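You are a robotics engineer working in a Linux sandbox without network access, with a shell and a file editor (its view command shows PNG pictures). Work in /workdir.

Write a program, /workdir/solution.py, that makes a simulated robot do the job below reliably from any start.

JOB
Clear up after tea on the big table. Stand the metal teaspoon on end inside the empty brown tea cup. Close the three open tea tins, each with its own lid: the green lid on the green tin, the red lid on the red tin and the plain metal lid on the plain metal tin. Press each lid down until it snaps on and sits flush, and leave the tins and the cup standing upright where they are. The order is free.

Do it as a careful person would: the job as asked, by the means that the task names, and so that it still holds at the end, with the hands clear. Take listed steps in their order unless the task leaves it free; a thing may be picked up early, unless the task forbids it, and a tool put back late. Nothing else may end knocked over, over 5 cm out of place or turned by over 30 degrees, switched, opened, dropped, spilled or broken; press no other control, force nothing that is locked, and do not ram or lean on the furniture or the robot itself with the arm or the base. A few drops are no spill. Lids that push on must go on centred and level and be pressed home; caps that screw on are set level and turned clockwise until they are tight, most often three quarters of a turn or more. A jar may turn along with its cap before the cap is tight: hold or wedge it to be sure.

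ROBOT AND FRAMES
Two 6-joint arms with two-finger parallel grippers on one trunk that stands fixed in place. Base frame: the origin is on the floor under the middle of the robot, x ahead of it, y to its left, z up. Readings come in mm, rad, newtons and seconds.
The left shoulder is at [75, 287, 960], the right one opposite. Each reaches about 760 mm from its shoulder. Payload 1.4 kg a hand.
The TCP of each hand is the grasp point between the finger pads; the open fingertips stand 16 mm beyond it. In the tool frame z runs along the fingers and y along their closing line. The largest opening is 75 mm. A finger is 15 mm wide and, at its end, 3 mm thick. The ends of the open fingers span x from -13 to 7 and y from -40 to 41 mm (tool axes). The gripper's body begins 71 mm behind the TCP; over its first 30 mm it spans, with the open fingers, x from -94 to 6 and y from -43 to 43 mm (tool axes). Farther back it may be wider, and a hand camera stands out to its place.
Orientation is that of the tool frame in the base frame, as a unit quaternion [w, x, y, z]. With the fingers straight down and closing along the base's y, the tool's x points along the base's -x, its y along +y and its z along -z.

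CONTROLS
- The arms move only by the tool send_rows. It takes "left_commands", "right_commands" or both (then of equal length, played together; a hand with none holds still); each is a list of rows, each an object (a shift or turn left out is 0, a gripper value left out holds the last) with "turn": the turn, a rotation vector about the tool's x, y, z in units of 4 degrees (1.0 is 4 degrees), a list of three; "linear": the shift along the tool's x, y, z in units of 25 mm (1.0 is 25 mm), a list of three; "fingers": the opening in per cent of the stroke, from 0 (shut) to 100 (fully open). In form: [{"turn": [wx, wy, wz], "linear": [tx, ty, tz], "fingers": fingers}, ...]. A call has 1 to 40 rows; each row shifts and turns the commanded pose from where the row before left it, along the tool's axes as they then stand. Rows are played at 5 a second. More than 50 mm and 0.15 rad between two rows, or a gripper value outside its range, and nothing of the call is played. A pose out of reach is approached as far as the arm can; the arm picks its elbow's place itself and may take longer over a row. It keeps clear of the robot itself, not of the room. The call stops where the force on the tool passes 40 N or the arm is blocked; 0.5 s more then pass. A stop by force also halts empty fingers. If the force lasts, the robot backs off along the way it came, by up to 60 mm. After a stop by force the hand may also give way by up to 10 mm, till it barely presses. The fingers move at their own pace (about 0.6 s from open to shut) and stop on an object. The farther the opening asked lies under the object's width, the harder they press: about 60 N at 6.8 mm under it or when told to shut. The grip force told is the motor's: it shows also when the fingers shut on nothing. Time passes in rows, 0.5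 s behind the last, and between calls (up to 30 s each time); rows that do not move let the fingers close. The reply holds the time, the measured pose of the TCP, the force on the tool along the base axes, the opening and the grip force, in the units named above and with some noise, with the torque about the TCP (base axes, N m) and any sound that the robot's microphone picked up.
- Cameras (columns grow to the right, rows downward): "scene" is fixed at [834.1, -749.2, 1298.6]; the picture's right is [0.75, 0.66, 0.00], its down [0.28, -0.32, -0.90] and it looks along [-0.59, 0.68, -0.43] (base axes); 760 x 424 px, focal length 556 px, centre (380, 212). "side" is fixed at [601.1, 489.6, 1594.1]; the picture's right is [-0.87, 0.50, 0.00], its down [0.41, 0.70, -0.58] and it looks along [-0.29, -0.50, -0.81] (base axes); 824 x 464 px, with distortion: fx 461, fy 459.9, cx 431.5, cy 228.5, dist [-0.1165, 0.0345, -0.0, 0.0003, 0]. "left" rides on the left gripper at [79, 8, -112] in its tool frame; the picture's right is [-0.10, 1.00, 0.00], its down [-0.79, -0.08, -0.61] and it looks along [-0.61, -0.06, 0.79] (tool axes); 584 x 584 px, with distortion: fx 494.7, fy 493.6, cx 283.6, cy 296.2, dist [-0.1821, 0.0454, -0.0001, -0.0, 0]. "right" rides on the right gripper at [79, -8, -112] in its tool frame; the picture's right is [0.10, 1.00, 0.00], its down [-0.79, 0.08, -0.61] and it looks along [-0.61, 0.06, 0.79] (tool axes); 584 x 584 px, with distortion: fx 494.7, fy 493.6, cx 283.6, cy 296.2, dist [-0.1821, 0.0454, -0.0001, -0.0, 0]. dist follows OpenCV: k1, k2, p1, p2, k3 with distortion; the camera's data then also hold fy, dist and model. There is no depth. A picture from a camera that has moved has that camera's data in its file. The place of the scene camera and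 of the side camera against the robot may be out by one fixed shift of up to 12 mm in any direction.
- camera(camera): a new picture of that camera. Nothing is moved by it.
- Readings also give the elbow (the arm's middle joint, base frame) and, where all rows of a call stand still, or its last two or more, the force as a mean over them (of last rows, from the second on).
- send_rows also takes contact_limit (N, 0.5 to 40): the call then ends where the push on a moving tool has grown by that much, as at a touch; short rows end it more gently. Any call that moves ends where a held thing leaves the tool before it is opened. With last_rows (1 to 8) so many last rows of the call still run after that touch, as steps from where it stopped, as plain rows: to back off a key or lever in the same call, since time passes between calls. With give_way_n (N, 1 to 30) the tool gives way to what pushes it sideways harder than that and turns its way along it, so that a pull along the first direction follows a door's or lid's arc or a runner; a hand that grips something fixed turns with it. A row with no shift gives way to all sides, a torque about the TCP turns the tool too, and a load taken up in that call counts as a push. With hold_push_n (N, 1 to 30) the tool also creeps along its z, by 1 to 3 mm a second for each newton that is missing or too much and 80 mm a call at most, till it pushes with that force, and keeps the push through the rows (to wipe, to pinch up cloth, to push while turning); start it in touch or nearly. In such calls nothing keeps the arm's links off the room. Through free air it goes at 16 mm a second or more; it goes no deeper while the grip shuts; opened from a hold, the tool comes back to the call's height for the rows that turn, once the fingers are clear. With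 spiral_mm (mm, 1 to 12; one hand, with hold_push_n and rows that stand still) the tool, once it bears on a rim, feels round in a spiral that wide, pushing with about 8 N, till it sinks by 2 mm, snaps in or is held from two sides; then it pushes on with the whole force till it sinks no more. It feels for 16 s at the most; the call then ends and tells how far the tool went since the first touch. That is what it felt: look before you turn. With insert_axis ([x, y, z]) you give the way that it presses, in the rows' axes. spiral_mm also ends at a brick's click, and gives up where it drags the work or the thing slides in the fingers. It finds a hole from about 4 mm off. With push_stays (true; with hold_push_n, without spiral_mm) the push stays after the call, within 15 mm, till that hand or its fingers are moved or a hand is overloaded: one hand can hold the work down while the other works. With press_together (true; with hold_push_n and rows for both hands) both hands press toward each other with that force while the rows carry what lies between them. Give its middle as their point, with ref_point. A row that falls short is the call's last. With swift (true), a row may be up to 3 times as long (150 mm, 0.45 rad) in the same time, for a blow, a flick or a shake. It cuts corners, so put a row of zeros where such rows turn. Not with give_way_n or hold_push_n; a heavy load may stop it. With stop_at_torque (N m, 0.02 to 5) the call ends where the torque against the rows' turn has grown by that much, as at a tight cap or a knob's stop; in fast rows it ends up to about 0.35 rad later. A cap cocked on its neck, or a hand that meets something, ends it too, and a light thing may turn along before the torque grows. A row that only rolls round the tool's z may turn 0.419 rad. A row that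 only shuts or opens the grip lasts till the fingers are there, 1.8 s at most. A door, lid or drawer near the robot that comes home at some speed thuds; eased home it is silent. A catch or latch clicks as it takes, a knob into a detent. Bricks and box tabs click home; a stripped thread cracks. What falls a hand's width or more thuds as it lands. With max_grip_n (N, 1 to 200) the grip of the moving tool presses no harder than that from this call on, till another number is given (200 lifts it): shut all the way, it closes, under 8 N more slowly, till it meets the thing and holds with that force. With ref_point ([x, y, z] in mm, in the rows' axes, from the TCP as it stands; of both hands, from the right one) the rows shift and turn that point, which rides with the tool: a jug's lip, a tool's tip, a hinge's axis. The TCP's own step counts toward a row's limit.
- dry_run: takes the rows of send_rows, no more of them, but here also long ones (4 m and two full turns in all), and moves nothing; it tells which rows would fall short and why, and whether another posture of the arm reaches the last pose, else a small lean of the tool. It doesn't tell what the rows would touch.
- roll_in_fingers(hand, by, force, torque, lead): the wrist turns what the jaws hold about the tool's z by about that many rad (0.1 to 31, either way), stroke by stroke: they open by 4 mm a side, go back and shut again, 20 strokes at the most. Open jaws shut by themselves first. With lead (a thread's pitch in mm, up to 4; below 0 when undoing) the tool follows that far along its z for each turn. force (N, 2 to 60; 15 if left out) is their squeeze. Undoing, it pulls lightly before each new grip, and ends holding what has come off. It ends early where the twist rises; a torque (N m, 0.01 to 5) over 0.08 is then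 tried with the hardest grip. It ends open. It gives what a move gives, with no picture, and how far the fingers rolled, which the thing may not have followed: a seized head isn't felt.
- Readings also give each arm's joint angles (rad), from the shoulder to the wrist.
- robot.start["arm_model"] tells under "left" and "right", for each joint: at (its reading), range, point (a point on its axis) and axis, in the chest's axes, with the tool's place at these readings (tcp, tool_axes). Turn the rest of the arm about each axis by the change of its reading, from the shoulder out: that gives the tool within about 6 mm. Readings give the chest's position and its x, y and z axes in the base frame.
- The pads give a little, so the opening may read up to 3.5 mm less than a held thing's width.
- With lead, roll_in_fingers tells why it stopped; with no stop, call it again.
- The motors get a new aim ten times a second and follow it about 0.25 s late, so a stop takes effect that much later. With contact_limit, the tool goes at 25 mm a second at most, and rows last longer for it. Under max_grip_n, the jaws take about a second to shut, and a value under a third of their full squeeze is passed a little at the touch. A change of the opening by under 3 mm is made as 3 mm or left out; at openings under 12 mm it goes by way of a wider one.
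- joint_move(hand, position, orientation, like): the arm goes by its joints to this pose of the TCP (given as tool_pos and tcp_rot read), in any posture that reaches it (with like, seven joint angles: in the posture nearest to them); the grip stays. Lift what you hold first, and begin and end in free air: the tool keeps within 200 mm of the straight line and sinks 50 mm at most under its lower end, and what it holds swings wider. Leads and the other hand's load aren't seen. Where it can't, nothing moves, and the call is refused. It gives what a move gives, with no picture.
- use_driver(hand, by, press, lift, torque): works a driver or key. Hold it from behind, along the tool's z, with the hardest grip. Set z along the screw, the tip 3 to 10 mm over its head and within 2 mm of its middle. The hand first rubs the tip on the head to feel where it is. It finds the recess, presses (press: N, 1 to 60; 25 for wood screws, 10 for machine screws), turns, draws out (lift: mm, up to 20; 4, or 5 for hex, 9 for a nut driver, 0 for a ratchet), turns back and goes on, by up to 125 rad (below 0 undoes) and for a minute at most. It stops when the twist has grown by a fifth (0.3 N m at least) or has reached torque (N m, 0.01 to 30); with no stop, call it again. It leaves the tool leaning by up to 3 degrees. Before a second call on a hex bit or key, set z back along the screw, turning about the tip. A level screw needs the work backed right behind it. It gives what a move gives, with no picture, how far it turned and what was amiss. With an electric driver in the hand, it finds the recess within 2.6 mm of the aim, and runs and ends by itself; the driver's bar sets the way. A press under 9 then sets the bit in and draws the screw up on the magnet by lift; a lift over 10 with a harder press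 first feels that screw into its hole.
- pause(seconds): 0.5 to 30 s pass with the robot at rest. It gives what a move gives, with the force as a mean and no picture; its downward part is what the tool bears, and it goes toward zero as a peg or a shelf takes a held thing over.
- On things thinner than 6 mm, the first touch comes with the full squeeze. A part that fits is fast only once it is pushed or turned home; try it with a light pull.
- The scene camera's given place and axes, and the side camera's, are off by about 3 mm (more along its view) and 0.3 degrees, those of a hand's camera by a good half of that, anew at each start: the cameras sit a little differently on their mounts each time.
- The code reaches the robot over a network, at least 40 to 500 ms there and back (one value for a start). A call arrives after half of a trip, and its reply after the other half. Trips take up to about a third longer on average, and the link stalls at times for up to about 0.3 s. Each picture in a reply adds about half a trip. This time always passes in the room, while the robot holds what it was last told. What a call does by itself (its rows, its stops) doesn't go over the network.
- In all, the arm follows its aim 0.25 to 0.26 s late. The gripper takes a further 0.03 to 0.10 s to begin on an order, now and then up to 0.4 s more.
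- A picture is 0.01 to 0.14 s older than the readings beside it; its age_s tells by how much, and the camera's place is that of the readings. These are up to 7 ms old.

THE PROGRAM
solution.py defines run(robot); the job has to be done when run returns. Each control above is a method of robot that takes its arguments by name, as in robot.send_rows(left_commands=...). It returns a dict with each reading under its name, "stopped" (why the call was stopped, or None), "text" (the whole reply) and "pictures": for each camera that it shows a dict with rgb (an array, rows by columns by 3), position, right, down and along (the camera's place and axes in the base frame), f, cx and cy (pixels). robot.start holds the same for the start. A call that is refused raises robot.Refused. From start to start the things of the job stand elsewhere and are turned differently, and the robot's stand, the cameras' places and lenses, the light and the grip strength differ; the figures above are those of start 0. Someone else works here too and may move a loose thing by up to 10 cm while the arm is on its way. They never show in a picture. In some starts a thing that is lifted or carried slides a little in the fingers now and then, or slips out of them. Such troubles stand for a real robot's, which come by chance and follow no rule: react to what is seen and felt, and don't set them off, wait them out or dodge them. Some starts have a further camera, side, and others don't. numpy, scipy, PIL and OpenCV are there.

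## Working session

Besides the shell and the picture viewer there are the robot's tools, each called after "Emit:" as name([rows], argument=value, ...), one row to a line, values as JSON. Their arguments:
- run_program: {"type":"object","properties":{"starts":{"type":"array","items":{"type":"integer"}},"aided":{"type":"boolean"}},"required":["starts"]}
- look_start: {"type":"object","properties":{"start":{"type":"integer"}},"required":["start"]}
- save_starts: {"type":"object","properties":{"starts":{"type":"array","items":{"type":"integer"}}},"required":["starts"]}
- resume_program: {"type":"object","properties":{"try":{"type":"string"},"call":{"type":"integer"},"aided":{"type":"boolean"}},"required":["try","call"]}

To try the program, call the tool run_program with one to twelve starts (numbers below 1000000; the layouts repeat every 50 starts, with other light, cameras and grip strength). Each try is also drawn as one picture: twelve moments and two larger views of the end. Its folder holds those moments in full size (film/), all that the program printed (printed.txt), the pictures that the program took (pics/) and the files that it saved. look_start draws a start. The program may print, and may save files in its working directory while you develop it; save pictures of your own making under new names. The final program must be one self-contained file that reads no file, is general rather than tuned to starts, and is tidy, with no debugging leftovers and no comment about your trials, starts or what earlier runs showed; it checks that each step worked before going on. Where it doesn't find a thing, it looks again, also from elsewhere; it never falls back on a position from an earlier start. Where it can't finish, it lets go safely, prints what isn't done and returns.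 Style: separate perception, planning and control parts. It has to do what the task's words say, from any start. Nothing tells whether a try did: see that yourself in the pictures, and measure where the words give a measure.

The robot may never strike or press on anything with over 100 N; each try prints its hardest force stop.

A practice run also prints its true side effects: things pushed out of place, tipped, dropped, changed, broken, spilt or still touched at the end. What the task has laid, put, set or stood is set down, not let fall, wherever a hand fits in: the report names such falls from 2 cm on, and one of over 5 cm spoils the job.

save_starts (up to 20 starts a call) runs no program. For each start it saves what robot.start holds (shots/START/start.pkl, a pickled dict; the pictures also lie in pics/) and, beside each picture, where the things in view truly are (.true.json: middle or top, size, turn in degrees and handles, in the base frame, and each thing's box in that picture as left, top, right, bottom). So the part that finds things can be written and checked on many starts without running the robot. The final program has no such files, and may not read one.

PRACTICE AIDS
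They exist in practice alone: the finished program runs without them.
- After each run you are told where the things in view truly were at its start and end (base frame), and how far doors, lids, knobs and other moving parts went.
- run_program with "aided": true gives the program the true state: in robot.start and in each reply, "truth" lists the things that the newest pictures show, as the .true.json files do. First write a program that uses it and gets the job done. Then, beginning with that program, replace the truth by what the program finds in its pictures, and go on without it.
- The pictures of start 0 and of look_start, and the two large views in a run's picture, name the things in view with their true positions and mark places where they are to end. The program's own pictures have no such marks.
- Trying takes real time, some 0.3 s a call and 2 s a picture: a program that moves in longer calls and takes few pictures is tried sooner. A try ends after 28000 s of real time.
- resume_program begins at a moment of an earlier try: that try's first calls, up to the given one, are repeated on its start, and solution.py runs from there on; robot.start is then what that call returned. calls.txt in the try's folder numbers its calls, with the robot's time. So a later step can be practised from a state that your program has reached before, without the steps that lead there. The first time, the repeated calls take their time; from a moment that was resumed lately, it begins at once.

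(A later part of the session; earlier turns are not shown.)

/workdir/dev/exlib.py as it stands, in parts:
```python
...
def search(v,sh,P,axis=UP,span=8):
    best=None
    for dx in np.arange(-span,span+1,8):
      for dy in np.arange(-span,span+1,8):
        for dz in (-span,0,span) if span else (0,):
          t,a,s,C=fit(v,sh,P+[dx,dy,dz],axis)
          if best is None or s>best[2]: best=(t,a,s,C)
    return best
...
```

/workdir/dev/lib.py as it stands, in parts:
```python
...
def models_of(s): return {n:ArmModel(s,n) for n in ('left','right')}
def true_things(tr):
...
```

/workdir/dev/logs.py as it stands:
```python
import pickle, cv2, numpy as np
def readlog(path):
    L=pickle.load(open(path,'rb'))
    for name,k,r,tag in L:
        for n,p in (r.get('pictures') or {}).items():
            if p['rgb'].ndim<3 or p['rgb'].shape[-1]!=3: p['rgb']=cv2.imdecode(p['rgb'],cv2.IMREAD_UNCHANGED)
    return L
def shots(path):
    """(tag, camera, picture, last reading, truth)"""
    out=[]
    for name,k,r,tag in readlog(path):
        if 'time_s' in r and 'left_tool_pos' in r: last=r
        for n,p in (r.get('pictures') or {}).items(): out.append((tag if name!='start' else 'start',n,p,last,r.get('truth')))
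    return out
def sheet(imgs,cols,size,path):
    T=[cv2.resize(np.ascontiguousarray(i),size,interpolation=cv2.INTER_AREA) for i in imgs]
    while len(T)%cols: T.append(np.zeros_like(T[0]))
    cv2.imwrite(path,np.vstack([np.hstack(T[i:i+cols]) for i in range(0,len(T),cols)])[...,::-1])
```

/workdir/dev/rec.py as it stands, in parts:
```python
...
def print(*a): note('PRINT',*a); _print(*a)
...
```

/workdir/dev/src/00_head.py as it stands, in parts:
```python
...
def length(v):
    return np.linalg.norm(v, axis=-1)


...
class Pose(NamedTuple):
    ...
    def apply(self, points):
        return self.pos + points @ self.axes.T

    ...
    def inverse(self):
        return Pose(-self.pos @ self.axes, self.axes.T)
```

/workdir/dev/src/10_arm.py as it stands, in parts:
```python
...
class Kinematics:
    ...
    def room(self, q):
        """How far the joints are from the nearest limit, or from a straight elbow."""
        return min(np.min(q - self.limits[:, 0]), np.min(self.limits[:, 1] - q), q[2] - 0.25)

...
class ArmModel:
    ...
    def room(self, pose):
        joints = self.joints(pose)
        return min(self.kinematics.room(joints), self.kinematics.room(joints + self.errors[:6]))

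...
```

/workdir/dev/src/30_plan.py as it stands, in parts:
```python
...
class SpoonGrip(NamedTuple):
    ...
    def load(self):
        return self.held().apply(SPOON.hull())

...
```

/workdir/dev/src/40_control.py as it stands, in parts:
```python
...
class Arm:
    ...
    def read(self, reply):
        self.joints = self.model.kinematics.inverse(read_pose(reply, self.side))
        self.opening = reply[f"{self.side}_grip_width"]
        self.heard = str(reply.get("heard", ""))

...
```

```bash
cd /workdir && cat > /tmp/a.py <<'E'
exec(open('/workdir/dev/lib.py').read())
import re
D=pickle.load(open('runs/012_start5/dry.pkl','rb'))
L=readlog('runs/012_start5/log.pkl'); M=models_of(L[0][2])
K=M['right'].kinematics
print(K.foot,K.crank,K.upper,K.fore,K.neck,K.wrist_to_tcp,M['right'].mount.pos, L[0][2]['chest position'])
for side,y,z,pitch,turn,P,r in D:
    t=r['text']; m=re.search(r'\(row (\d+): ([^;]*); short by ([\d.]+) mm and ([\d.]+)',t)
    if not m: 
        if 'short' in t or 'REFUSED' in t: print(side,y,z,pitch,turn,t[:150])
        continue
    i=int(m[1])-1; p=Pose(*P[i]); K=M[side].kinematics; q=K.inverse(p)
    if 'body' in m[2]: print(side[0],y,z,pitch,turn,'x',p.pos[0],m[2][-12:],m[3],'cam',p.apply(M[side].mount.pos).round(),'wrist',p.apply(-K.wrist_to_tcp).round(), 'room %.2f'%K.room(q))
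    elif K.room(q)>0: print('??',side[0],y,z,pitch,turn,'x',p.pos[0],m[2],m[3],q)
E
python /tmp/a.py
```

```text
[  60.1 -300.   959.9] 20.056171120131562 263.9740328138358 252.28065720542273 74.01831427641277 [ 44.03  -0.03 166.25] [  79.58   -8.69 -111.66] [0.1, -0.0, 959.9]
r 287 763 0 0 x 198.0 robot's body 8.0 cam [ 119. -300.  875.] wrist [ 242. -285.  929.] room 0.33
r 287 763 0 -50 x 210.0 robot's body 4.0 cam [ 150. -234.  875.] wrist [ 240. -319.  929.] room 0.33
r 287 763 0 50 x 210.0 robot's body 8.0 cam [ 169. -356.  875.] wrist [ 237. -252.  929.] room 0.34
r 287 763 15 0 x 288.0 robot's body 7.0 cam [ 183. -301.  850.] wrist [ 288. -287.  935.] room 0.44
r 287 763 15 -50 x 258.0 robot's body 7.0 cam [ 180. -215.  850.] wrist [ 258. -287.  935.] room 0.35
r 287 763 15 50 x 240.0 robot's body 3.0 cam [ 183. -376.  850.] wrist [ 240. -287.  935.] room 0.28
r 287 763 30 0 x 306.0 robot's body 9.0 cam [ 182. -302.  820.] wrist [ 261. -289.  929.] room 0.25
r 287 763 30 -50 x 276.0 robot's body 4.0 cam [ 185. -201.  820.] wrist [ 245. -254.  929.] room 0.29
r 287 763 30 50 x 246.0 robot's body 8.0 cam [ 177. -392.  820.] wrist [ 219. -323.  929.] room 0.17
r 287 763 45 0 x 312.0 robot's body 9.0 cam [ 177. -302.  786.] wrist [ 226. -291.  912.] room 0.03
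r 287 763 45 -50 x 282.0 robot's body 3.0 cam [ 184. -194.  786.] wrist [ 223. -224.  912.] room 0.22
r 287 763 45 50 x 258.0 robot's body 5.0 cam [ 183. -400.  786.] wrist [ 206. -356.  912.] room 0.13
r 287 810 0 0 x 216.0 robot's body 9.0 cam [ 137. -300.  922.] wrist [ 260. -285.  976.] room 0.47
r 287 810 0 -50 x 204.0 robot's body 9.0 cam [ 144. -234.  922.] wrist [ 234. -319.  976.] room 0.38
r 287 810 0 50 x 210.0 robot's body 6.0 cam [ 169. -356.  922.] wrist [ 237. -252.  976.] room 0.41
r 287 810 15 0 x 228.0 robot's body 4.0 cam [ 123. -301.  897.] wrist [ 228. -287.  982.] room 0.30
r 287 810 15 -50 x 216.0 robot's body 5.0 cam [ 138. -215.  897.] wrist [ 216. -287.  982.] room 0.29
r 287 810 15 50 x 222.0 robot's body 3.0 cam [ 165. -376.  897.] wrist [ 222. -287.  982.] room 0.30
r 287 810 30 0 x 294.0 robot's body 4.0 cam [ 170. -302.  867.] wrist [ 249. -289.  976.] room 0.28
r 287 810 30 -50 x 258.0 robot's body 5.0 cam [ 167. -201.  867.] wrist [ 227. -254.  976.] room 0.30
r 287 810 30 50 x 240.0 robot's body 5.0 cam [ 171. -392.  867.] wrist [ 213. -323.  976.] room 0.24
r 287 810 45 0 x 318.0 robot's body 4.0 cam [ 183. -302.  833.] wrist [ 232. -291.  959.] room 0.11
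r 287 810 45 -50 x 282.0 robot's body 6.0 cam [ 184. -194.  833.] wrist [ 223. -224.  959.] room 0.28
r 287 810 45 50 x 258.0 robot's body 5.0 cam [ 183. -400.  833.] wrist [ 206. -356.  959.] room 0.20
r 287 880 0 0 x 216.0 robot's body 5.0 cam [ 137. -300.  992.] wrist [ 260. -285. 1046.] room 0.61
r 287 880 15 0 x 252.0 robot's body 4.0 cam [ 147. -301.  967.] wrist [ 252. -287. 1052.] room 0.57
r 287 880 30 0 x 270.0 robot's body 6.0 cam [ 146. -302.  937.] wrist [ 225. -289. 1046.] room 0.41
r 287 880 45 0 x 258.0 robot's body 5.0 cam [ 123. -302.  903.] wrist [ 172. -291. 1029.] room 0.17
r 287 960 30 0 x 234.0 robot's body 9.0 cam [ 110. -302. 1017.] wrist [ 189. -289. 1126.] room 0.59
r 287 960 45 0 x 282.0 robot's body 3.0 cam [ 147. -302.  983.] wrist [ 196. -291. 1109.] room 0.51
r 150 763 0 0 x 192.0 robot's body 7.0 cam [ 127. -196.  875.] wrist [ 230. -129.  929.] room 0.58
r 150 763 0 50 x 222.0 robot's body 6.0 cam [ 215. -230.  875.] wrist [ 230. -107.  929.] room 0.64
r 150 763 15 0 x 276.0 robot's body 4.0 cam [ 188. -209.  850.] wrist [ 276. -150.  935.] room 0.59
r 150 763 15 -50 x 282.0 robot's body 8.0 cam [ 180. -120.  850.] wrist [ 282. -150.  935.] room 0.64
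r 150 763 15 50 x 222.0 robot's body 9.0 cam [ 210. -255.  850.] wrist [ 222. -150.  935.] room 0.43
r 150 763 30 0 x 288.0 robot's body 7.0 cam [ 183. -218.  820.] wrist [ 249. -172.  929.] room 0.36
r 150 763 30 -50 x 306.0 robot's body 5.0 cam [ 186. -114.  820.] wrist [ 264. -134.  929.] room 0.58
r 150 763 30 50 x 228.0 robot's body 6.0 cam [ 213. -274.  820.] wrist [ 219. -194.  929.] room 0.25
r 150 763 45 0 x 294.0 robot's body 9.0 cam [ 180. -223.  786.] wrist [ 218. -192.  912.] room 0.14
r 150 763 45 -50 x 312.0 robot's body 6.0 cam [ 183. -110.  786.] wrist [ 231. -119.  912.] room 0.48
r 150 763 45 50 x 228.0 robot's body 8.0 cam [ 211. -284.  786.] wrist [ 212. -235.  912.] room 0.10
r 150 810 0 0 x 192.0 robot's body 6.0 cam [ 127. -196.  922.] wrist [ 230. -129.  976.] room 0.64
r 150 810 0 50 x 222.0 robot's body 3.0 cam [ 215. -230.  922.] wrist [ 230. -107.  976.] room 0.70
r 150 810 15 0 x 204.0 robot's body 8.0 cam [ 116. -209.  897.] wrist [ 204. -150.  982.] room 0.44
r 150 810 15 -50 x 198.0 robot's body 6.0 cam [  96. -120.  897.] wrist [ 198. -150.  982.] room 0.47
r 150 810 15 50 x 222.0 robot's body 7.0 cam [ 210. -255.  897.] wrist [ 222. -150.  982.] room 0.50
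r 150 810 30 0 x 276.0 robot's body 4.0 cam [ 171. -218.  867.] wrist [ 237. -172.  976.] room 0.38
r 150 810 30 -50 x 288.0 robot's body 3.0 cam [ 168. -114.  867.] wrist [ 246. -134.  976.] room 0.59
r 150 810 30 50 x 228.0 robot's body 5.0 cam [ 213. -274.  867.] wrist [ 219. -194.  976.] room 0.33
r 150 810 45 0 x 300.0 robot's body 3.0 cam [ 186. -223.  833.] wrist [ 224. -192.  959.] room 0.20
r 150 810 45 -50 x 312.0 robot's body 8.0 cam [ 183. -110.  833.] wrist [ 231. -119.  959.] room 0.53
r 150 810 45 50 x 228.0 robot's body 8.0 cam [ 211. -284.  833.] wrist [ 212. -235.  959.] room 0.16
r 150 880 30 0 x 198.0 robot's body 8.0 cam [  93. -218.  937.] wrist [ 159. -172. 1046.] room 0.41
r 150 880 45 0 x 216.0 robot's body 8.0 cam [ 102. -223.  903.] wrist [ 140. -192. 1029.] room 0.22
r 150 960 45 0 x 216.0 robot's body 7.0 cam [ 102. -223.  983.] wrist [ 140. -192. 1109.] room 0.52
?? r 0 763 0 0 x 354.0 the arm would meet the other arm 9.0 [ 0.8   0.96  1.06  1.13 -0.   -0.04]
?? r 0 763 0 -50 x 246.0 the arm would meet the other arm 8.0 [0.91 0.67 1.6  0.87 0.   0.95]
?? r 0 763 0 50 x 402.0 the arm would meet the other arm 7.0 [ 0.8   1.03  0.92  1.19 -0.   -0.91]
?? r 0 763 15 0 x 258.0 the arm would meet the other arm 4.0 [0.99 0.56 1.79 0.53 0.04 0.14]
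r 0 763 15 -50 x 288.0 robot's body 8.0 cam [182.  -5. 850.] wrist [288.   0. 935.] room 1.07
?? r 0 763 15 50 x 252.0 the arm would meet the other arm 4.0 [ 1.    0.56  1.78  0.6  -0.17 -0.69]
r 0 763 30 0 x 258.0 robot's body 7.0 cam [181. -99. 820.] wrist [228. -33. 929.] room 0.73
r 0 763 30 -50 x 306.0 robot's body 9.0 cam [181.  -4. 820.] wrist [261.   2. 929.] room 1.03
r 0 763 30 50 x 228.0 robot's body 5.0 cam [ 254. -122.  820.] wrist [234. -45. 929.] room 0.74
r 0 763 45 0 x 264.0 robot's body 8.0 cam [ 180. -106.  786.] wrist [206. -64. 912.] room 0.49
r 0 763 45 -50 x 318.0 robot's body 3.0 cam [183.  -4. 786.] wrist [232.   3. 912.] room 0.86
r 0 763 45 50 x 222.0 robot's body 7.0 cam [ 249. -133.  786.] wrist [234. -86. 912.] room 0.53
?? r 0 810 0 0 x 378.0 the arm would meet the other arm 5.0 [ 0.76  0.96  0.86  1.33 -0.   -0.07]
?? r 0 810 0 -50 x 342.0 the arm would meet the other arm 4.0 [0.74 0.79 1.16 1.19 0.   0.78]
?? r 0 810 0 50 x 420.0 the arm would meet the other arm 13.0 [ 0.77  1.02  0.74  1.38 -0.   -0.94]
?? r 0 810 15 0 x 390.0 the arm would meet the other arm 4.0 [ 0.74  0.73  1.26  0.89 -0.03 -0.1 ]
?? r 0 810 15 -50 x 390.0 the arm would meet the other arm 6.0 [0.74 0.75 1.23 0.98 0.18 0.76]
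?? r 0 810 15 50 x 390.0 the arm would meet the other arm 5.0 [ 0.74  0.76  1.21  1.03 -0.22 -0.96]
?? r 0 810 30 0 x 306.0 the arm would meet the other arm 7.0 [0.89 0.37 1.92 0.33 0.03 0.05]
?? r 0 810 30 -50 x 414.0 the arm would meet the other arm 6.0 [0.77 0.67 1.41 0.68 0.37 0.74]
r 0 810 30 50 x 216.0 robot's body 6.0 cam [ 242. -122.  867.] wrist [222. -45. 976.] room 0.76
r 0 810 45 0 x 264.0 robot's body 8.0 cam [ 180. -106.  833.] wrist [206. -64. 959.] room 0.52
?? r 0 810 45 -50 x 378.0 the arm would meet the other arm 5.0 [0.92 0.53 1.75 0.33 0.61 0.78]
r 0 810 45 50 x 216.0 robot's body 6.0 cam [ 243. -133.  833.] wrist [228. -86. 959.] room 0.55
?? r 0 880 0 0 x 390.0 the arm would meet the other arm 8.0 [ 0.75  0.97  0.56  1.61 -0.   -0.09]
?? r 0 880 0 -50 x 348.0 the arm would meet the other arm 8.0 [0.73 0.73 0.98 1.43 0.   0.77]
?? r 0 880 0 50 x 420.0 the arm would meet the other arm 55.0 [ 0.77  0.99  0.51  1.64 -0.   -0.94]
?? r 0 880 15 0 x 396.0 the arm would meet the other arm 9.0 [ 0.73  0.66  1.09  1.13 -0.03 -0.11]
?? r 0 880 15 -50 x 402.0 the arm would meet the other arm 4.0 [0.72 0.7  1.01 1.23 0.18 0.74]
?? r 0 880 15 50 x 402.0 the arm would meet the other arm 4.0 [ 0.72  0.72  0.99  1.29 -0.22 -0.98]
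?? r 0 880 30 0 x 354.0 the arm would meet the other arm 8.0 [ 0.79  0.33  1.64  0.64 -0.02 -0.04]
?? r 0 880 30 -50 x 414.0 the arm would meet the other arm 3.0 [0.77 0.56 1.28 0.92 0.37 0.74]
?? r 0 880 30 50 x 306.0 the arm would meet the other arm 8.0 [ 0.79  0.31  1.65  0.85 -0.41 -0.85]
?? r 0 880 45 -50 x 420.0 the arm would meet the other arm 42.0 [0.84 0.47 1.53 0.57 0.57 0.7 ]
?? r 0 960 15 0 x 408.0 the arm would meet the other arm 8.0 [ 0.71  0.71  0.7   1.48 -0.03 -0.12]
?? r 0 960 15 -50 x 408.0 the arm would meet the other arm 8.0 [0.71 0.74 0.64 1.57 0.18 0.73]
?? r 0 960 15 50 x 408.0 the arm would meet the other arm 6.0 [ 0.71  0.76  0.59  1.64 -0.22 -0.98]
?? r 0 960 30 0 x 378.0 the arm would meet the other arm 5.0 [ 0.75  0.32  1.33  0.97 -0.05 -0.08]
?? r 0 960 30 -50 x 420.0 the arm would meet the other arm 24.0 [0.76 0.54 0.99 1.22 0.37 0.73]
?? r 0 960 30 50 x 324.0 the arm would meet the other arm 7.0 [ 0.76  0.29  1.34  1.18 -0.42 -0.88]
?? r 0 960 45 -50 x 420.0 the arm would meet the other arm 66.0 [0.84 0.38 1.33 0.86 0.57 0.7 ]
?? r -100 763 15 0 x 420.0 the arm would meet the other arm 109.0 [ 0.84  1.24  0.49  1.15 -0.04 -0.13]
?? r -100 763 15 -50 x 420.0 the arm would meet the other arm 104.0 [0.84 1.28 0.41 1.26 0.17 0.72]
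?? r -100 763 15 50 x 420.0 the arm would meet the other arm 116.0 [ 0.84  1.32  0.32  1.36 -0.22 -1.  ]
?? r -100 763 30 0 x 420.0 the arm would meet the other arm 28.0 [ 0.83  0.95  1.12  0.56 -0.08 -0.13]
?? r -100 763 30 -50 x 420.0 the arm would meet the other arm 109.0 [0.9  1.03 0.95 0.78 0.36 0.72]
?? r -100 763 30 50 x 396.0 the arm would meet the other arm 7.0 [ 0.8   1.02  0.94  0.9  -0.45 -0.99]
?? r -100 763 45 0 x 318.0 the arm would meet the other arm 7.0 [ 1.    0.68  1.82 -0.14  0.02  0.02]
?? r -100 763 45 -50 x 420.0 the arm would meet the other arm 77.0 [0.96 0.92 1.26 0.38 0.56 0.68]
?? r -100 763 45 50 x 228.0 the arm would meet the other arm 4.0 [ 1.03  0.63  1.86  0.06 -0.55 -0.65]
?? r -100 810 15 0 x 420.0 the arm would meet the other arm 112.0 [ 0.84  1.2   0.37  1.31 -0.04 -0.13]
?? r -100 810 15 -50 x 420.0 the arm would meet the other arm 109.0 [0.84 1.26 0.26 1.43 0.17 0.72]
?? r -100 810 30 0 x 420.0 the arm would meet the other arm 78.0 [ 0.83  0.87  1.07  0.69 -0.08 -0.13]
?? r -100 810 30 -50 x 420.0 the arm would meet the other arm 112.0 [0.9  0.95 0.89 0.91 0.36 0.72]
?? r -100 810 30 50 x 414.0 the arm would meet the other arm 5.0 [ 0.77  1.02  0.76  1.1  -0.46 -1.02]
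?? r -100 810 45 0 x 360.0 the arm would meet the other arm 3.0 [ 0.92  0.61  1.68  0.07 -0.04 -0.04]
?? r -100 810 45 -50 x 420.0 the arm would meet the other arm 154.0 [0.96 0.83 1.23 0.5  0.56 0.68]
?? r -100 810 45 50 x 342.0 the arm would meet the other arm 7.0 [ 0.8   0.72  1.41  0.55 -0.66 -0.89]
?? r -100 880 30 0 x 420.0 the arm would meet the other arm 83.0 [ 0.83  0.79  0.93  0.91 -0.08 -0.13]
?? r -100 880 30 -50 x 420.0 the arm would meet the other arm 119.0 [0.9  0.89 0.72 1.14 0.36 0.72]
?? r -100 880 30 50 x 420.0 the arm would meet the other arm 69.0 [ 0.76  1.02  0.48  1.38 -0.46 -1.02]
?? r -100 880 45 0 x 420.0 the arm would meet the other arm 38.0 [ 0.81  0.59  1.37  0.4  -0.12 -0.12]
?? r -100 880 45 -50 x 420.0 the arm would meet the other arm 136.0 [0.96 0.72 1.12 0.72 0.56 0.68]
?? r -100 880 45 50 x 378.0 the arm would meet the other arm 8.0 [ 0.75  0.71  1.12  0.89 -0.68 -0.95]
?? r -100 960 30 0 x 420.0 the arm would meet the other arm 98.0 [ 0.83  0.8   0.59  1.23 -0.08 -0.13]
?? r -100 960 45 0 x 420.0 the arm would meet the other arm 74.0 [ 0.81  0.51  1.17  0.68 -0.12 -0.12]
?? r -100 960 45 -50 x 420.0 the arm would meet the other arm 170.0 [0.96 0.67 0.88 1.01 0.56 0.68]
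?? r -100 960 45 50 x 402.0 the arm would meet the other arm 9.0 [ 0.71  0.77  0.69  1.28 -0.7  -0.99]
l 287 763 15 0 x 288.0 robot's body 7.0 cam [183. 300. 852.] wrist [287. 287. 935.] room 0.44
l 287 763 15 50 x 258.0 robot's body 6.0 cam [180. 215. 852.] wrist [258. 287. 935.] room 0.35
l 287 763 30 0 x 306.0 robot's body 9.0 cam [182. 301. 821.] wrist [261. 289. 929.] room 0.25
l 287 763 30 50 x 276.0 robot's body 4.0 cam [185. 201. 821.] wrist [245. 254. 929.] room 0.29
l 287 880 15 0 x 252.0 robot's body 4.0 cam [147. 300. 969.] wrist [ 251.  287. 1052.] room 0.57
l 287 880 30 0 x 270.0 robot's body 6.0 cam [146. 301. 938.] wrist [ 225.  289. 1046.] room 0.40
l 100 763 15 0 x 264.0 robot's body 6.0 cam [184. 169. 852.] wrist [263. 100. 935.] room 0.68
l 100 763 15 50 x 288.0 robot's body 4.0 cam [184.  83. 852.] wrist [287. 100. 935.] room 0.80
l 100 763 30 0 x 282.0 robot's body 3.0 cam [187. 181. 821.] wrist [246. 127. 929.] room 0.47
l 100 763 30 50 x 306.0 robot's body 7.0 cam [183.  79. 821.] wrist [262.  89. 929.] room 0.70
```

```bash
cd /workdir && cat > dev/sh.py <<'E'
import sys
sys.path.insert(0,'/workdir/dev')
from logs import *
# usage: sh.py out cols size run:first:last ...
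out,cols,size=sys.argv[1],int(sys.argv[2]),int(sys.argv[3]); I=[]
for a in sys.argv[4:]:
    run,f,l=a.split(':'); L=readlog(f'/workdir/runs/{run}/log.pkl')
    for i,(name,k,r,tag) in enumerate(L):
        if int(f)<=i<=int(l) and name=='camera':
            for n,p in r['pictures'].items():
                im=np.ascontiguousarray(p['rgb']); cv2.putText(im,f'{run[-8:]} {i} {n}',(5,30),0,1,(255,255,0),2); I.append(im)
sheet(I,cols,(size,size),out); print(len(I))
E
python dev/sh.py /tmp/s.png 4 340 010_start0:171:186 011_start3:180:198
```

```text
14
```

View /tmp/s.png

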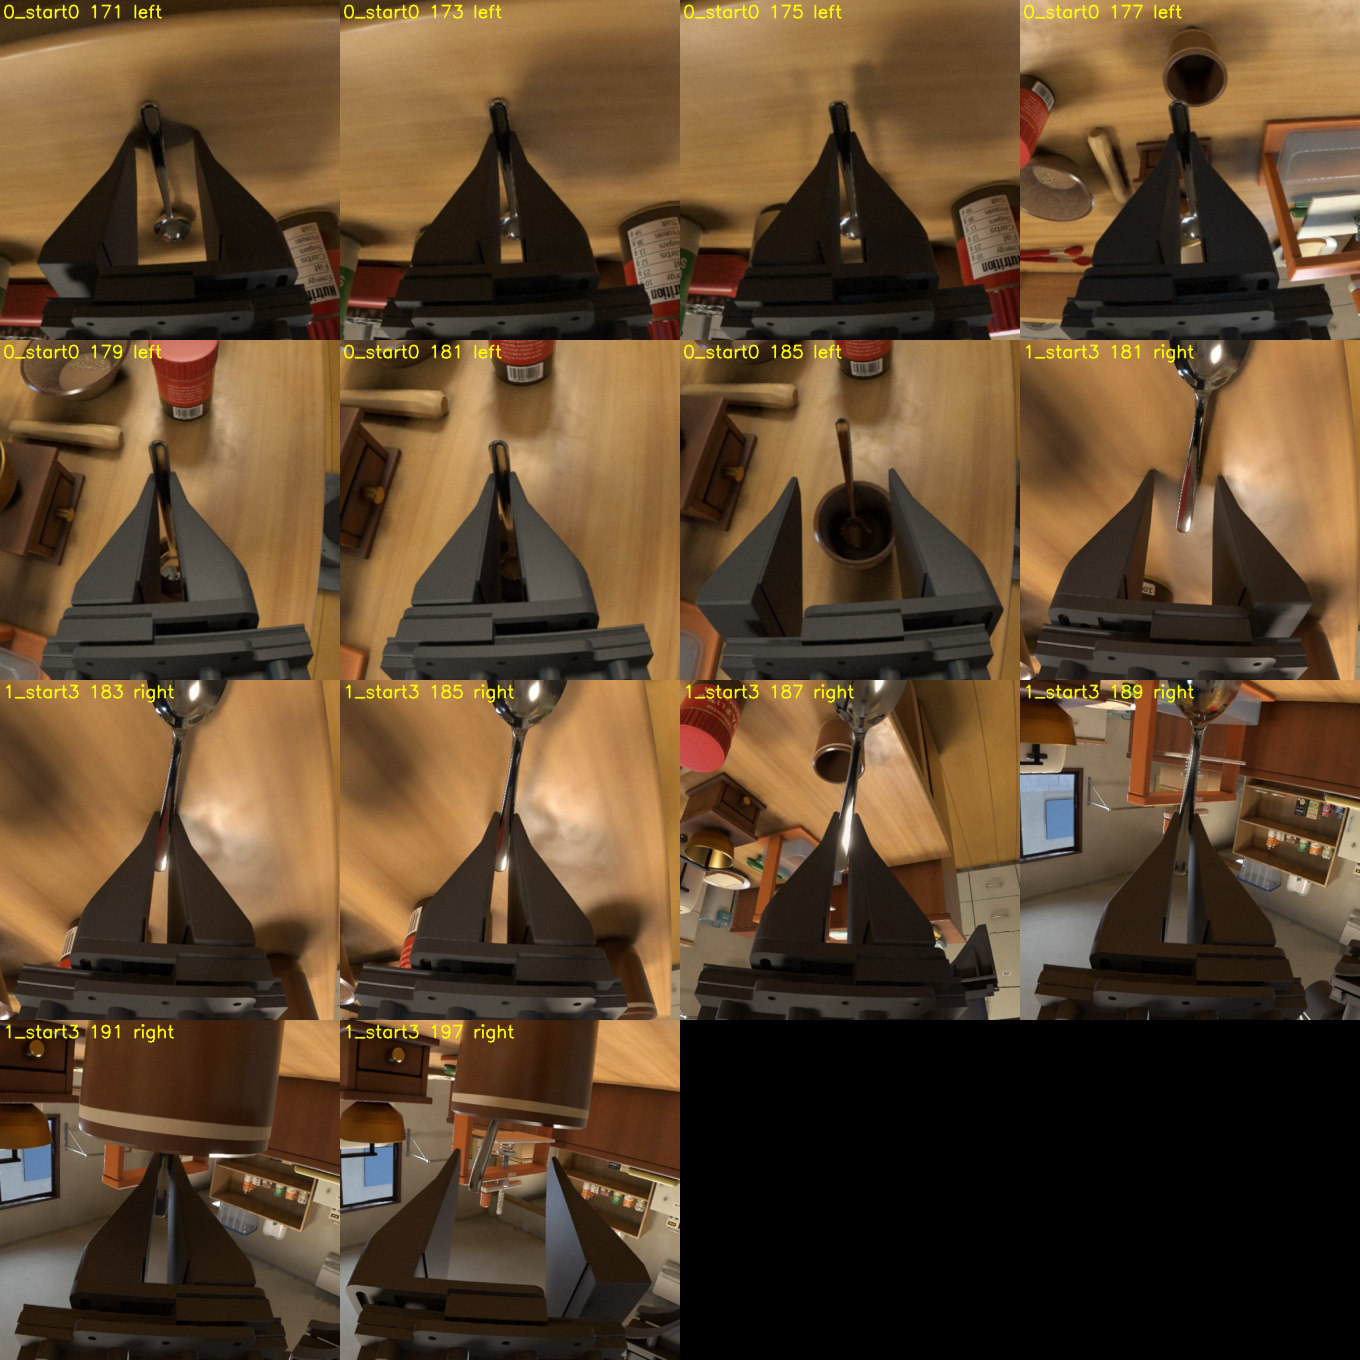

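```bash
cd /workdir && cat > dev/moved.py <<'E'
import sys,glob
exec(open('/workdir/dev/lib.py').read())
for run in sys.argv[1:]:
    L=pickle.load(open(run+'/log.pkl','rb')); last={}; hands=None
    for i,(name,k,r,_) in enumerate(L):
        if 'left_tool_pos' in r: hands=[np.round(r[s+'_tool_pos']) for s in ('left','right')]
        if name not in('camera','start'): continue
        for n,t in true_things(r.get('truth') or []).items():
            c=np.array(t['centre'])
            if n in last and 20<length(c-last[n][1])<120 and abs(c[2]-last[n][1][2])<3 and c[2]<812: print(run[-11:],n,last[n],'->',i,c,hands)
            last[n]=(i,c,hands)
E
python dev/moved.py runs/009_start* runs/010* runs/011*
python - <<'E'
import sys; sys.path.insert(0,'/workdir/dev')
import json,cv2,numpy as np,glob
from logs import sheet
I=[]
for s in range(30):
    f=glob.glob(f'/workdir/shots/{s}/pics/*scene.png')[0]; im=cv2.imread(f)[...,::-1]
    T=json.load(open(f[:-4]+'.true.json')); T=T if isinstance(T,list) else list(T.values())[0]
    c=[t for t in T if t['name']=='brown tea cup']
    if not c: I.append(np.zeros((80,80,3),np.uint8)); continue
    b=c[0]['box']; x,y=int((b[0]+b[2])/2),int((b[1]+b[3])/2)
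    I.append(cv2.copyMakeBorder(np.ascontiguousarray(im),50,50,50,50,0)[y+10:y+90,x+10:x+90])
sheet(I,10,(120,120),'/tmp/s.png')
E
```

```text
009_start11 green tin (42, array([ 574., -349.,  794.]), [array([263., 449., 998.]), array([ 397., -170.,  831.])]) -> 46 [ 568. -271.  794.] [array([263., 449., 998.]), array([ 526., -350.,  906.])]
/009_start2 green tin (42, array([ 450., -358.,  794.]), [array([259., 450., 998.]), array([ 298., -174.,  830.])]) -> 46 [ 386. -395.  795.] [array([259., 450., 998.]), array([ 401., -352.,  902.])]
/009_start3 red tin (13, array([511.,  82., 794.]), [array([362., 110., 831.]), array([ 258., -401., 1001.])]) -> 17 [550.   7. 794.] [array([468., 107., 905.]), array([ 258., -401., 1001.])]
/009_start7 green tin (42, array([ 530., -171.,  794.]), [array([260., 449., 997.]), array([ 364., -104.,  831.])]) -> 46 [ 533. -115.  794.] [array([260., 449., 997.]), array([ 483., -182.,  904.])]Traceback (most recent call last):
  File "<stdin>", line 8, in <module>
TypeError: 'float' object is not iterable
```

View /tmp/s.png

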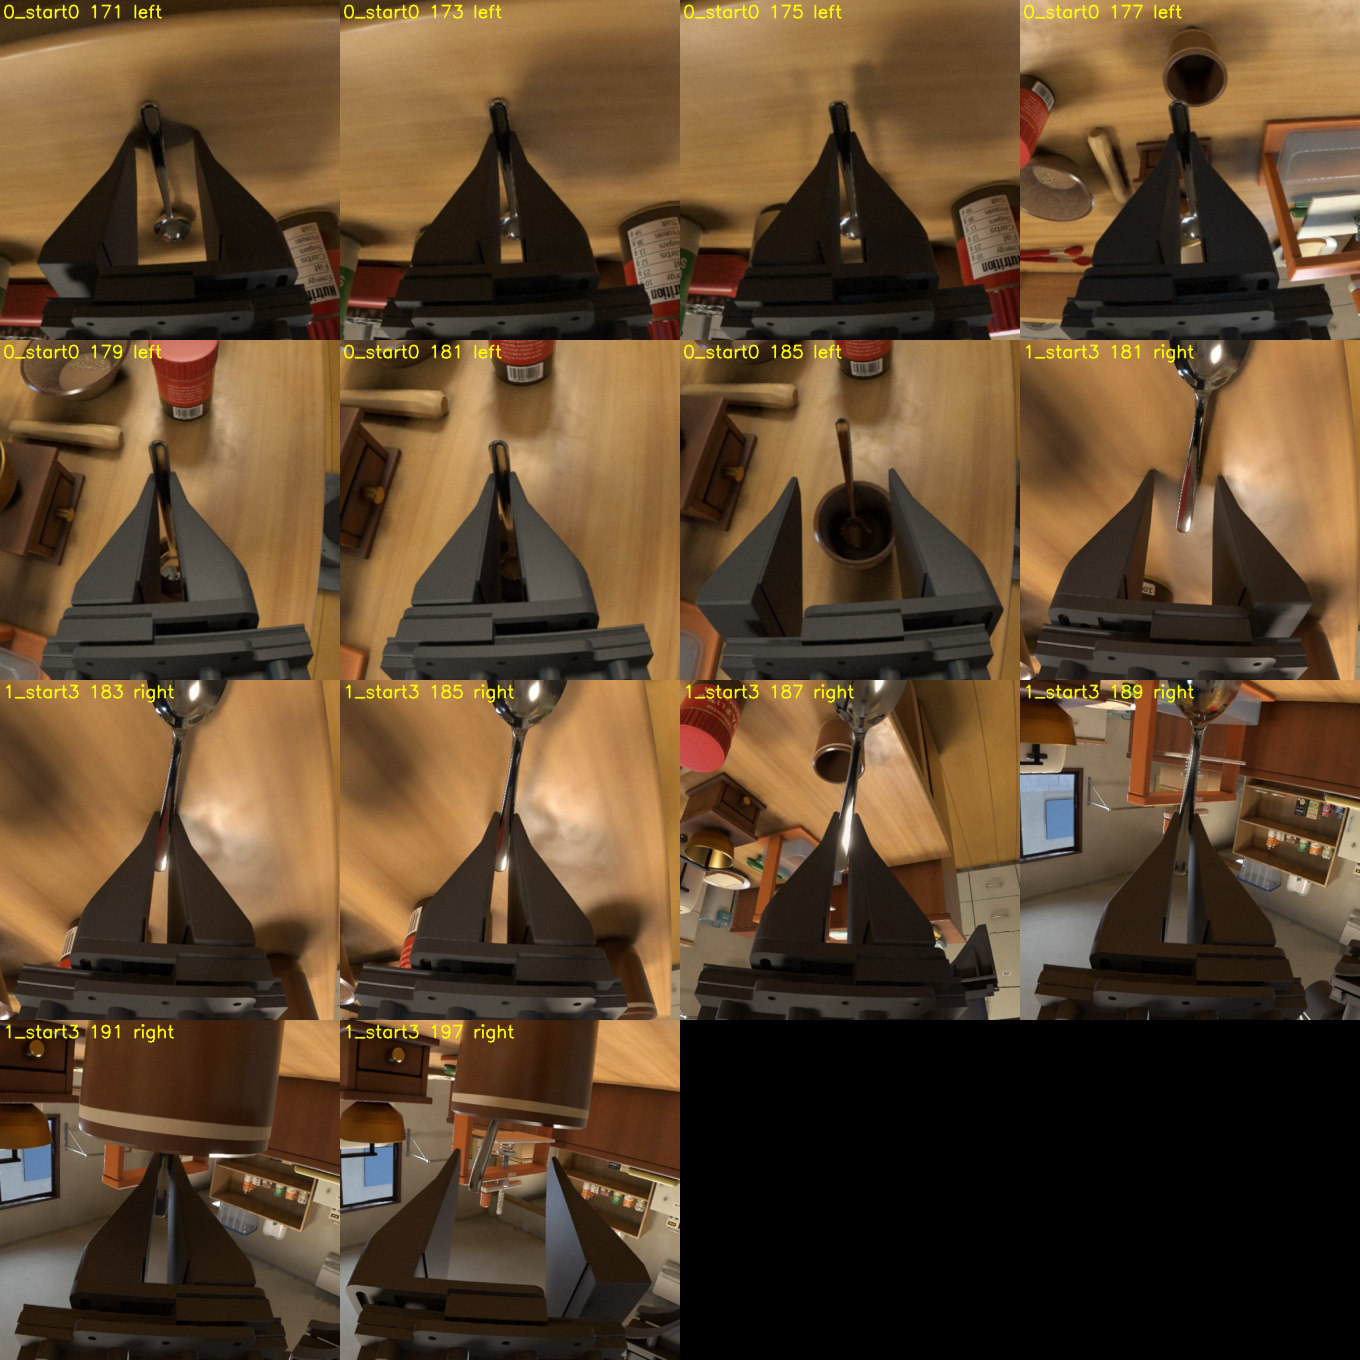

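```bash
cd /workdir && python - <<'E'
import sys; sys.path.insert(0,'/workdir/dev')
import json,cv2,numpy as np,glob,pickle
from logs import sheet
exec(open('/workdir/dev/lib.py').read())
I=[]
for s in range(30):
    st=pickle.load(open(f'shots/{s}/start.pkl','rb')); p=st['pictures']['scene']
    T=json.load(open(glob.glob(f'/workdir/shots/{s}/pics/*scene.true.json')[0]))
    T=[v for v in T.values() if isinstance(v,list) and v and isinstance(v[0],dict)][0] if isinstance(T,dict) else T
    c=[t for t in T if t['name']=='brown tea cup']
    if not c: I.append(np.zeros((80,80,3),np.uint8)); print(s,'none'); continue
    b=c[0]['box']; x,y=int((b[0]+b[2])/2),int((b[1]+b[3])/2)
    I.append(cv2.copyMakeBorder(np.ascontiguousarray(p['rgb']),50,50,50,50,0)[y+10:y+90,x+10:x+90])
sheet(I,10,(110,110),'/tmp/s2.png')
E
```

```text
(no output)
```

View /tmp/s2.png

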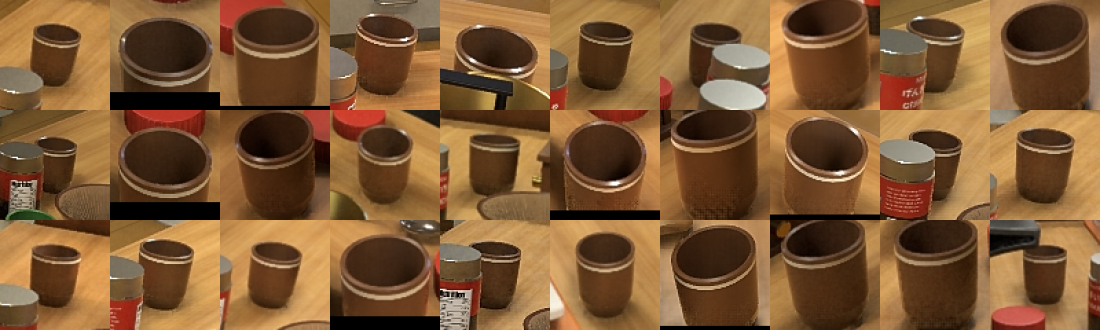

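```bash
cd /workdir && for s in 1 3 4 6; do echo == $s; grep -E 'snap$|closed|stopped|tin again|PRINT|held|round' runs/011_start$s/notes.txt | grep -v '!!' | cut -c1-120; grep -c hook runs/011_start$s/notes.txt; done
```

```text
== 1
[30]   round [ 2.2  1.2 -0.1] [2.  1.5 0.1]
[34]   held [-4.4  1.  -3.3] [ 0.   0.2 -0. ]
[37]   held [-4.4  1.1 -3.5] [-0.   0.3  0. ]
[37]   tin again [ 0.7 -0.1  0.6] 0.75 0.56
[57]   held [-4.5  1.  -3.4] [ 0.1  0.3 -0. ]
[65]   held [-4.2  0.8 -4.2] [-0.5  1.1  0.3]
[65]   tin again [0.2 0.8 0.6] 0.75 0.56
[82]   press 19 [ -4.2  -2.2 -16.4] snap
[87] closed True (array([ 538.1, -210. ,  854.7]), 0.7759433582769844)
[101]   round [ 0.8  0.  -0. ] [-0.7  0.  -0.1]
[105]   held [-1.9  0.  -4.7] [ 0.3  0.3 -0.2]
[108]   held [-1.9 -0.1 -4.8] [ 0.3  0.2 -0.2]
[108]   tin again [-0.8 -0.7  0.7] 0.74 0.54
[119]   press 13 [ -3.6  -0.5 -15.3] snap
[124] closed True (array([539.8,  75.4, 855. ]), 0.7773761984464738)
[137]   round [-0.1  0.8 -0.4] [-0.9  0.5  0.9]
[141]   held [-2.5  1.  -5.4] [-0.2 -0.1  0.1]
[144]   held [-2.4  1.1 -5.7] [-0.1 -0.1  0. ]
[144]   tin again [-0.9  1.3  0.6] 0.80 0.39
[155]   press 13 [ -0.   -1.2 -14.5] snap
[160] closed True (array([541.3, -68.5, 877.2]), 0.7707278908303026)
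[190] PRINT all done
41
== 3
[35]   round [ 1.6 -1.1 -0.2] [ 3.5 -1.1  1.6]
[39]   held [-6.2 -1.2 -4.4] [ 0.   0.6 -0. ]
[43]   held [-6.5 -1.4 -3.8] [-0.4  0.1  0.2]
[43]   tin again [0.8 1.9 0.6] 0.74 0.57
[60]   press 19 [ -4.4   2.2 -16.7] snap
[65] closed True (array([ 519. , -325.7,  854.5]), 0.8139603940357834)
[79]   round [ 1.3 -1.2  0.7] [ 0.2  0.4 -0.1]
[83]   held [-2.7 -0.1 -3.6] [ 0.3  0.2 -0.2]
[86]   held [-2.7 -0.1 -3.7] [ 0.2  0.2 -0.1]
[86]   tin again [-0.1  0.   0.7] 0.77 0.56
[97]   press 16 [ -3.5   1.3 -18.6] snap
[102] closed True (array([507.9,  82.2, 854.6]), 0.8455665649675326)
[115]   round [ 1.5 -0.  -0.2] [1.3 0.6 0.2]
[119]   held [-4.2 -1.2 -3.9] [-0.3 -0.4  0.2]
[126]   held [-4.  -1.1 -4.3] [-0.2 -0.3  0.1]
[126]   tin again [0.5 1.4 0.8] 0.84 0.40
[145]   press 22 [ -4.2   0.  -18.6] snap
[150] closed True (array([ 494. , -137.5,  876.3]), 0.8083581837491352)
[198] PRINT all done
29
== 4
[30]   round [ 0.5  1.3 -0.6] [ 0.   0.6 -0.5]
[34]   held [-2.2  0.1 -5. ] [ 0.1  0.7 -0.1]
[39]   held [-2.1 -0.1 -5.3] [-0.3  1.   0.2]
[39]   tin again [-0.2 -0.2  0.8] 0.73 0.55
[57]   press 22 [ -4.4  -1.1 -15.8] snap
[62] closed True (array([ 535.1, -257.7,  855.6]), 0.7656273078642654)
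[72]   round [ 0.3 -1.  -0.2] [ 1.  -0.4 -0.9]
[76]   held [-3.   0.1 -3.3] [ 0.4  0.1 -0.2]
[84]   held [-2.9  0.1 -3.5] [ 0.4  0.2 -0.3]
[84]   tin again [-0.4 -0.6  0.7] 0.80 0.56
[102]   press 19 [ -5.3  -1.5 -17.5] snap
[107] closed True (array([518.1, 169.8, 853.6]), 0.8355365423984938)
[117]   round [-0.   1.3  0.4] [-0.9  0.4  0.1]
[121]   held [-1.8  0.2 -4.6] [ 0.1 -0.  -0. ]
[129]   held [-1.8  0.2 -4.7] [-0.   0.1  0. ]
[129]   tin again [-0.9  2.2  0.8] 0.82 0.38
[145]   press 13 [ -1.2  -1.5 -16.5] snap
[150] closed True (array([ 539.7, -125.7,  876.6]), 0.7959173701998271)
35
== 6
[28]   round [-0.3 -0.   0.2] [-0.7  0.2 -0. ]
[32]   held [-1.9 -0.3 -4.6] [-0.7  1.4  0.4]
[35]   held [-2.  -0.  -4.3] [-0.2  0.8  0.1]
[35]   tin again [-0.4  2.2  0.1] 0.71 0.54
[44]   press 10 [ -4.4  -1.3 -16.8] snap
[49] closed True (array([ 537.2, -234. ,  854.2]), 0.7356312120478534)
[59]   round [ 0.1 -0.1  0.6] [-1.1  0.5 -0.4]
[63]   held [-1.4 -0.  -4.1] [ 0.2  0.3 -0.1]
[67]   held [-1.3  0.  -4.4] [ 0.2  0.4 -0.1]
[67]   tin again [ 0.5 -0.5  1. ] 0.77 0.54
[87]   press 25 [ -7.4   0.9 -25.1] snap
[92] closed True (array([521.8, 113.8, 855.5]), 0.823177369523149)
[104]   round [0.2 0.2 0. ] [ 1.   0.7 -0.7]
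[108]   held [-3.1  0.1 -3.1] [-0.1  0.5  0.1]
[112]   held [-3.2  0.1 -3. ] [-0.1  0.4  0. ]
[112]   tin again [ 0.7 -1.   0.7] 0.71 0.39
[124]   press 19 [ -3.   -1.  -18.5] snap
[129] closed True (array([544.1, -36. , 876.7]), 0.6782020725372242)
[156] PRINT spoon: the cup is not found
24
```

```bash
cd /workdir && awk -F'[][]' '$2>=34 && $2<=83' runs/011_start1/notes.txt | cut -c1-90 | sed 's/  */ /g' | paste -sd'|' ; echo; awk -F'[][]' '$2>=66 && $2<=88' runs/011_start6/notes.txt | cut -c1-90| sed 's/  */ /g' | paste -sd'|'; echo;  awk -F'[][]' '$2>=119 && $2<=146' runs/011_start3/notes.txt | cut -c1-90| sed 's/  */ /g' | paste -sd'|'; echo; awk -F'[][]' '$2>=76 && $2<=103' runs/011_start4/notes.txt | cut -c1-90| sed 's/  */ /g' | paste -sd'|'
```

```text
[34] held [-4.4 1. -3.3] [ 0. 0.2 -0. ]|[34] tin (array([ 540.6, -207.5, 849.7]), 0.7831988625341829, 0.5222222222222223)|[36] settle [0.6 0.5 0.2] [ 0.1 -0.2 -0. ] 1|[37] held [-4.4 1.1 -3.5] [-0. 0.3 0. ]|[37] tin again [ 0.7 -0.1 0.6] 0.75 0.56|[38] hook [-0.8 0.4 10.9]|[39] hook [-0.6 -0.1 8.9]|[40] hook [-0.3 -0.3 7.9]|[41] hook [-0.3 -0.3 7. ]|[42] hook [-0.1 0.1 5.6]|[43] hook [0.1 0.4 5.5]|[44] hook [ 0.2 -0.3 5.5]|[45] hook [0.5 0.6 5.4]|[46] hook [ 1. -0.1 5.6]|[47] hook [ 1.3 -0.1 5.6]|[48] hook [1.7 0.2 5.8]|[49] hook [ 1.9 -0.2 5.8]|[50] hook [ 2. -0.2 5.8]|[51] hook [2.3 0.1 6. ]|[52] hook [2.5 0.1 6.1]|[53] hook [ 2.7 -0. 6. ]|[57] held [-4.5 1. -3.4] [ 0.1 0.3 -0. ]|[57] tin (array([ 540.7, -208.7, 849.8]), 0.7948221919909706, 0.6111111111111112)|[64] settle [-0.5 0.6 0.8] [0.1 0. 0.1] 5|[65] held [-4.2 0.8 -4.2] [-0.5 1.1 0.3]|[65] tin again [0.2 0.8 0.6] 0.75 0.56|[66] hook [-4.6 -0.4 9.2]|[67] hook [-4.6 -0.4 8. ]|[68] hook [-5.8 0.2 5.5]|[69] hook [-5.2 0.4 4.7]|[70] hook [-5.1 0.1 3.2]|[71] hook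 [-4.9 -0.2 -0.1]|[72] hook [-4.4 0.3 -0.4]|[73] hook [-3.3 -0.4 -0.2]|[74] hook [-1.1 -0.4 -5.5]|[75] hook [-1.1 -0.4 -7.5]|[76] hook [ -0.4 0.2 -10.1]|[77] press 4 [ -3.7 -1.6 -10.5] |[78] press 7 [ -2.8 -1.2 -12.4] |[79] press 10 [ -3. -1.5 -13.3] |[80] press 13 [ -3.2 -1.5 -14.1] |[81] press 16 [ -3.3 -2. -14.8] |[82] !! None snap|[82] press 19 [ -4.2 -2.2 -16.4] snap

[66] settle [ 0.5 0.5 -0.6] [ 0.3 -0. -0. ] 2|[67] held [-1.3 0. -4.4] [ 0.2 0.4 -0.1]|[67] tin again [ 0.5 -0.5 1. ] 0.77 0.54|[68] hook [-1.4 0.4 10.9]|[69] hook [-1.1 0.3 9.2]|[70] hook [-1.4 -0.3 7.6]|[71] hook [-2.3 -0.1 5.9]|[72] hook [-1.9 -0. 4.3]|[73] hook [-1.3 -0.1 3.4]|[74] hook [-1.4 0.7 1.4]|[75] hook [-1.7 -0.4 -3.2]|[76] hook [-1. -0.2 -5. ]|[77] hook [ 0. -0.4 -6.7]|[78] hook [ 0.7 0.2 -8.5]|[79] hook [ 1.3 0. -10.5]|[80] press 4 [-3.1 0.4 -9.7] |[81] press 7 [ -3.2 0.6 -14.2] |[82] press 10 [ -3.7 -0.3 -15. ] |[83] press 13 [ -3.7 0.9 -16. ] |[84] press 16 [ -4.2 -0.4 -16.7] |[85] press 19 [ -4.6 -0.6 -17.5] |[86] press 22 [ -4.3 0.3 -18.3] |[87] !! None snap|[87] press 25 [ -7.4 0.9 -25.1] snap

[119] held [-4.2 -1.2 -3.9] [-0.3 -0.4 0.2]|[119] tin (array([ 496.5, -139.4, 871.5]), 0.8273908339979797, 0.47282608695652173)|[125] settle [0.7 0.1 0.5] [ 0.1 -0.2 -0.2] 5|[126] held [-4. -1.1 -4.3] [-0.2 -0.3 0.1]|[126] tin again [0.5 1.4 0.8] 0.84 0.40|[127] hook [-3. 0.2 10.2]|[128] hook [-2.4 0.2 9.8]|[129] hook [-2.5 0.3 9.7]|[130] hook [-2.5 -0.2 7.9]|[131] hook [-3. -0.1 5.7]|[132] hook [-3.2 -0.1 4.6]|[133] hook [-3. 0.1 2.8]|[134] hook [-2.2 0.3 0.2]|[135] hook [-2. 0.3 0. ]|[136] hook [-0.7 0.5 -4.6]|[137] hook [-0.4 0.1 -7.9]|[138] hook [-0.1 0.3 -9.7]|[139] press 4 [-2.1 -0.1 -9.6] |[140] press 7 [ -1.9 0.3 -13.4] |[141] press 10 [ -2.6 0.2 -14.4] |[142] press 13 [ -3. 0.5 -15.1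] |[143] press 16 [ -3.3 0.3 -16.1] |[144] press 19 [ -3. 0. -16.7] |[145] !! None snap|[145] press 22 [ -4.2 0. -18.6] snap

[76] held [-3. 0.1 -3.3] [ 0.4 0.1 -0.2]|[76] tin (array([521. , 171.6, 849.4]), 0.7714777902399245, 0.6055555555555555)|[83] settle [-1.2 1.2 -1.8] [0.4 0.3 0.1] 5|[84] held [-2.9 0.1 -3.5] [ 0.4 0.2 -0.3]|[84] tin again [-0.4 -0.6 0.7] 0.80 0.56|[85] hook [-3. 0.4 10. ]|[86] hook [-2.5 0.2 8.4]|[87] hook [-1.7 -0. 8.3]|[88] hook [-1.6 -0.4 7.3]|[89] hook [-2.2 -0.1 5.8]|[90] hook [-2.7 0.7 3.5]|[91] hook [-2.5 0.3 1.9]|[92] hook [-2.9 -0.1 -1.4]|[93] hook [-1.6 -0.2 -1.6]|[94] hook [ 1.2 -0.7 -2.4]|[95] hook [ 0.6 -0.4 -7. ]|[96] hook [ 1.7 -0.1 -9.8]|[97] press 4 [-3.2 -0.8 -9.8] |[98] press 7 [ -3.4 -0.6 -13.9] |[99] press 10 [ -3.9 -1.1 -15. ] |[100] press 13 [ -3.8 -0.4 -15.6] |[101] press 16 [ -4.2 -0.7 -16. ] |[102] !! None snap|[102] press 19 [ -5.3 -1.5 -17.5] snap
```

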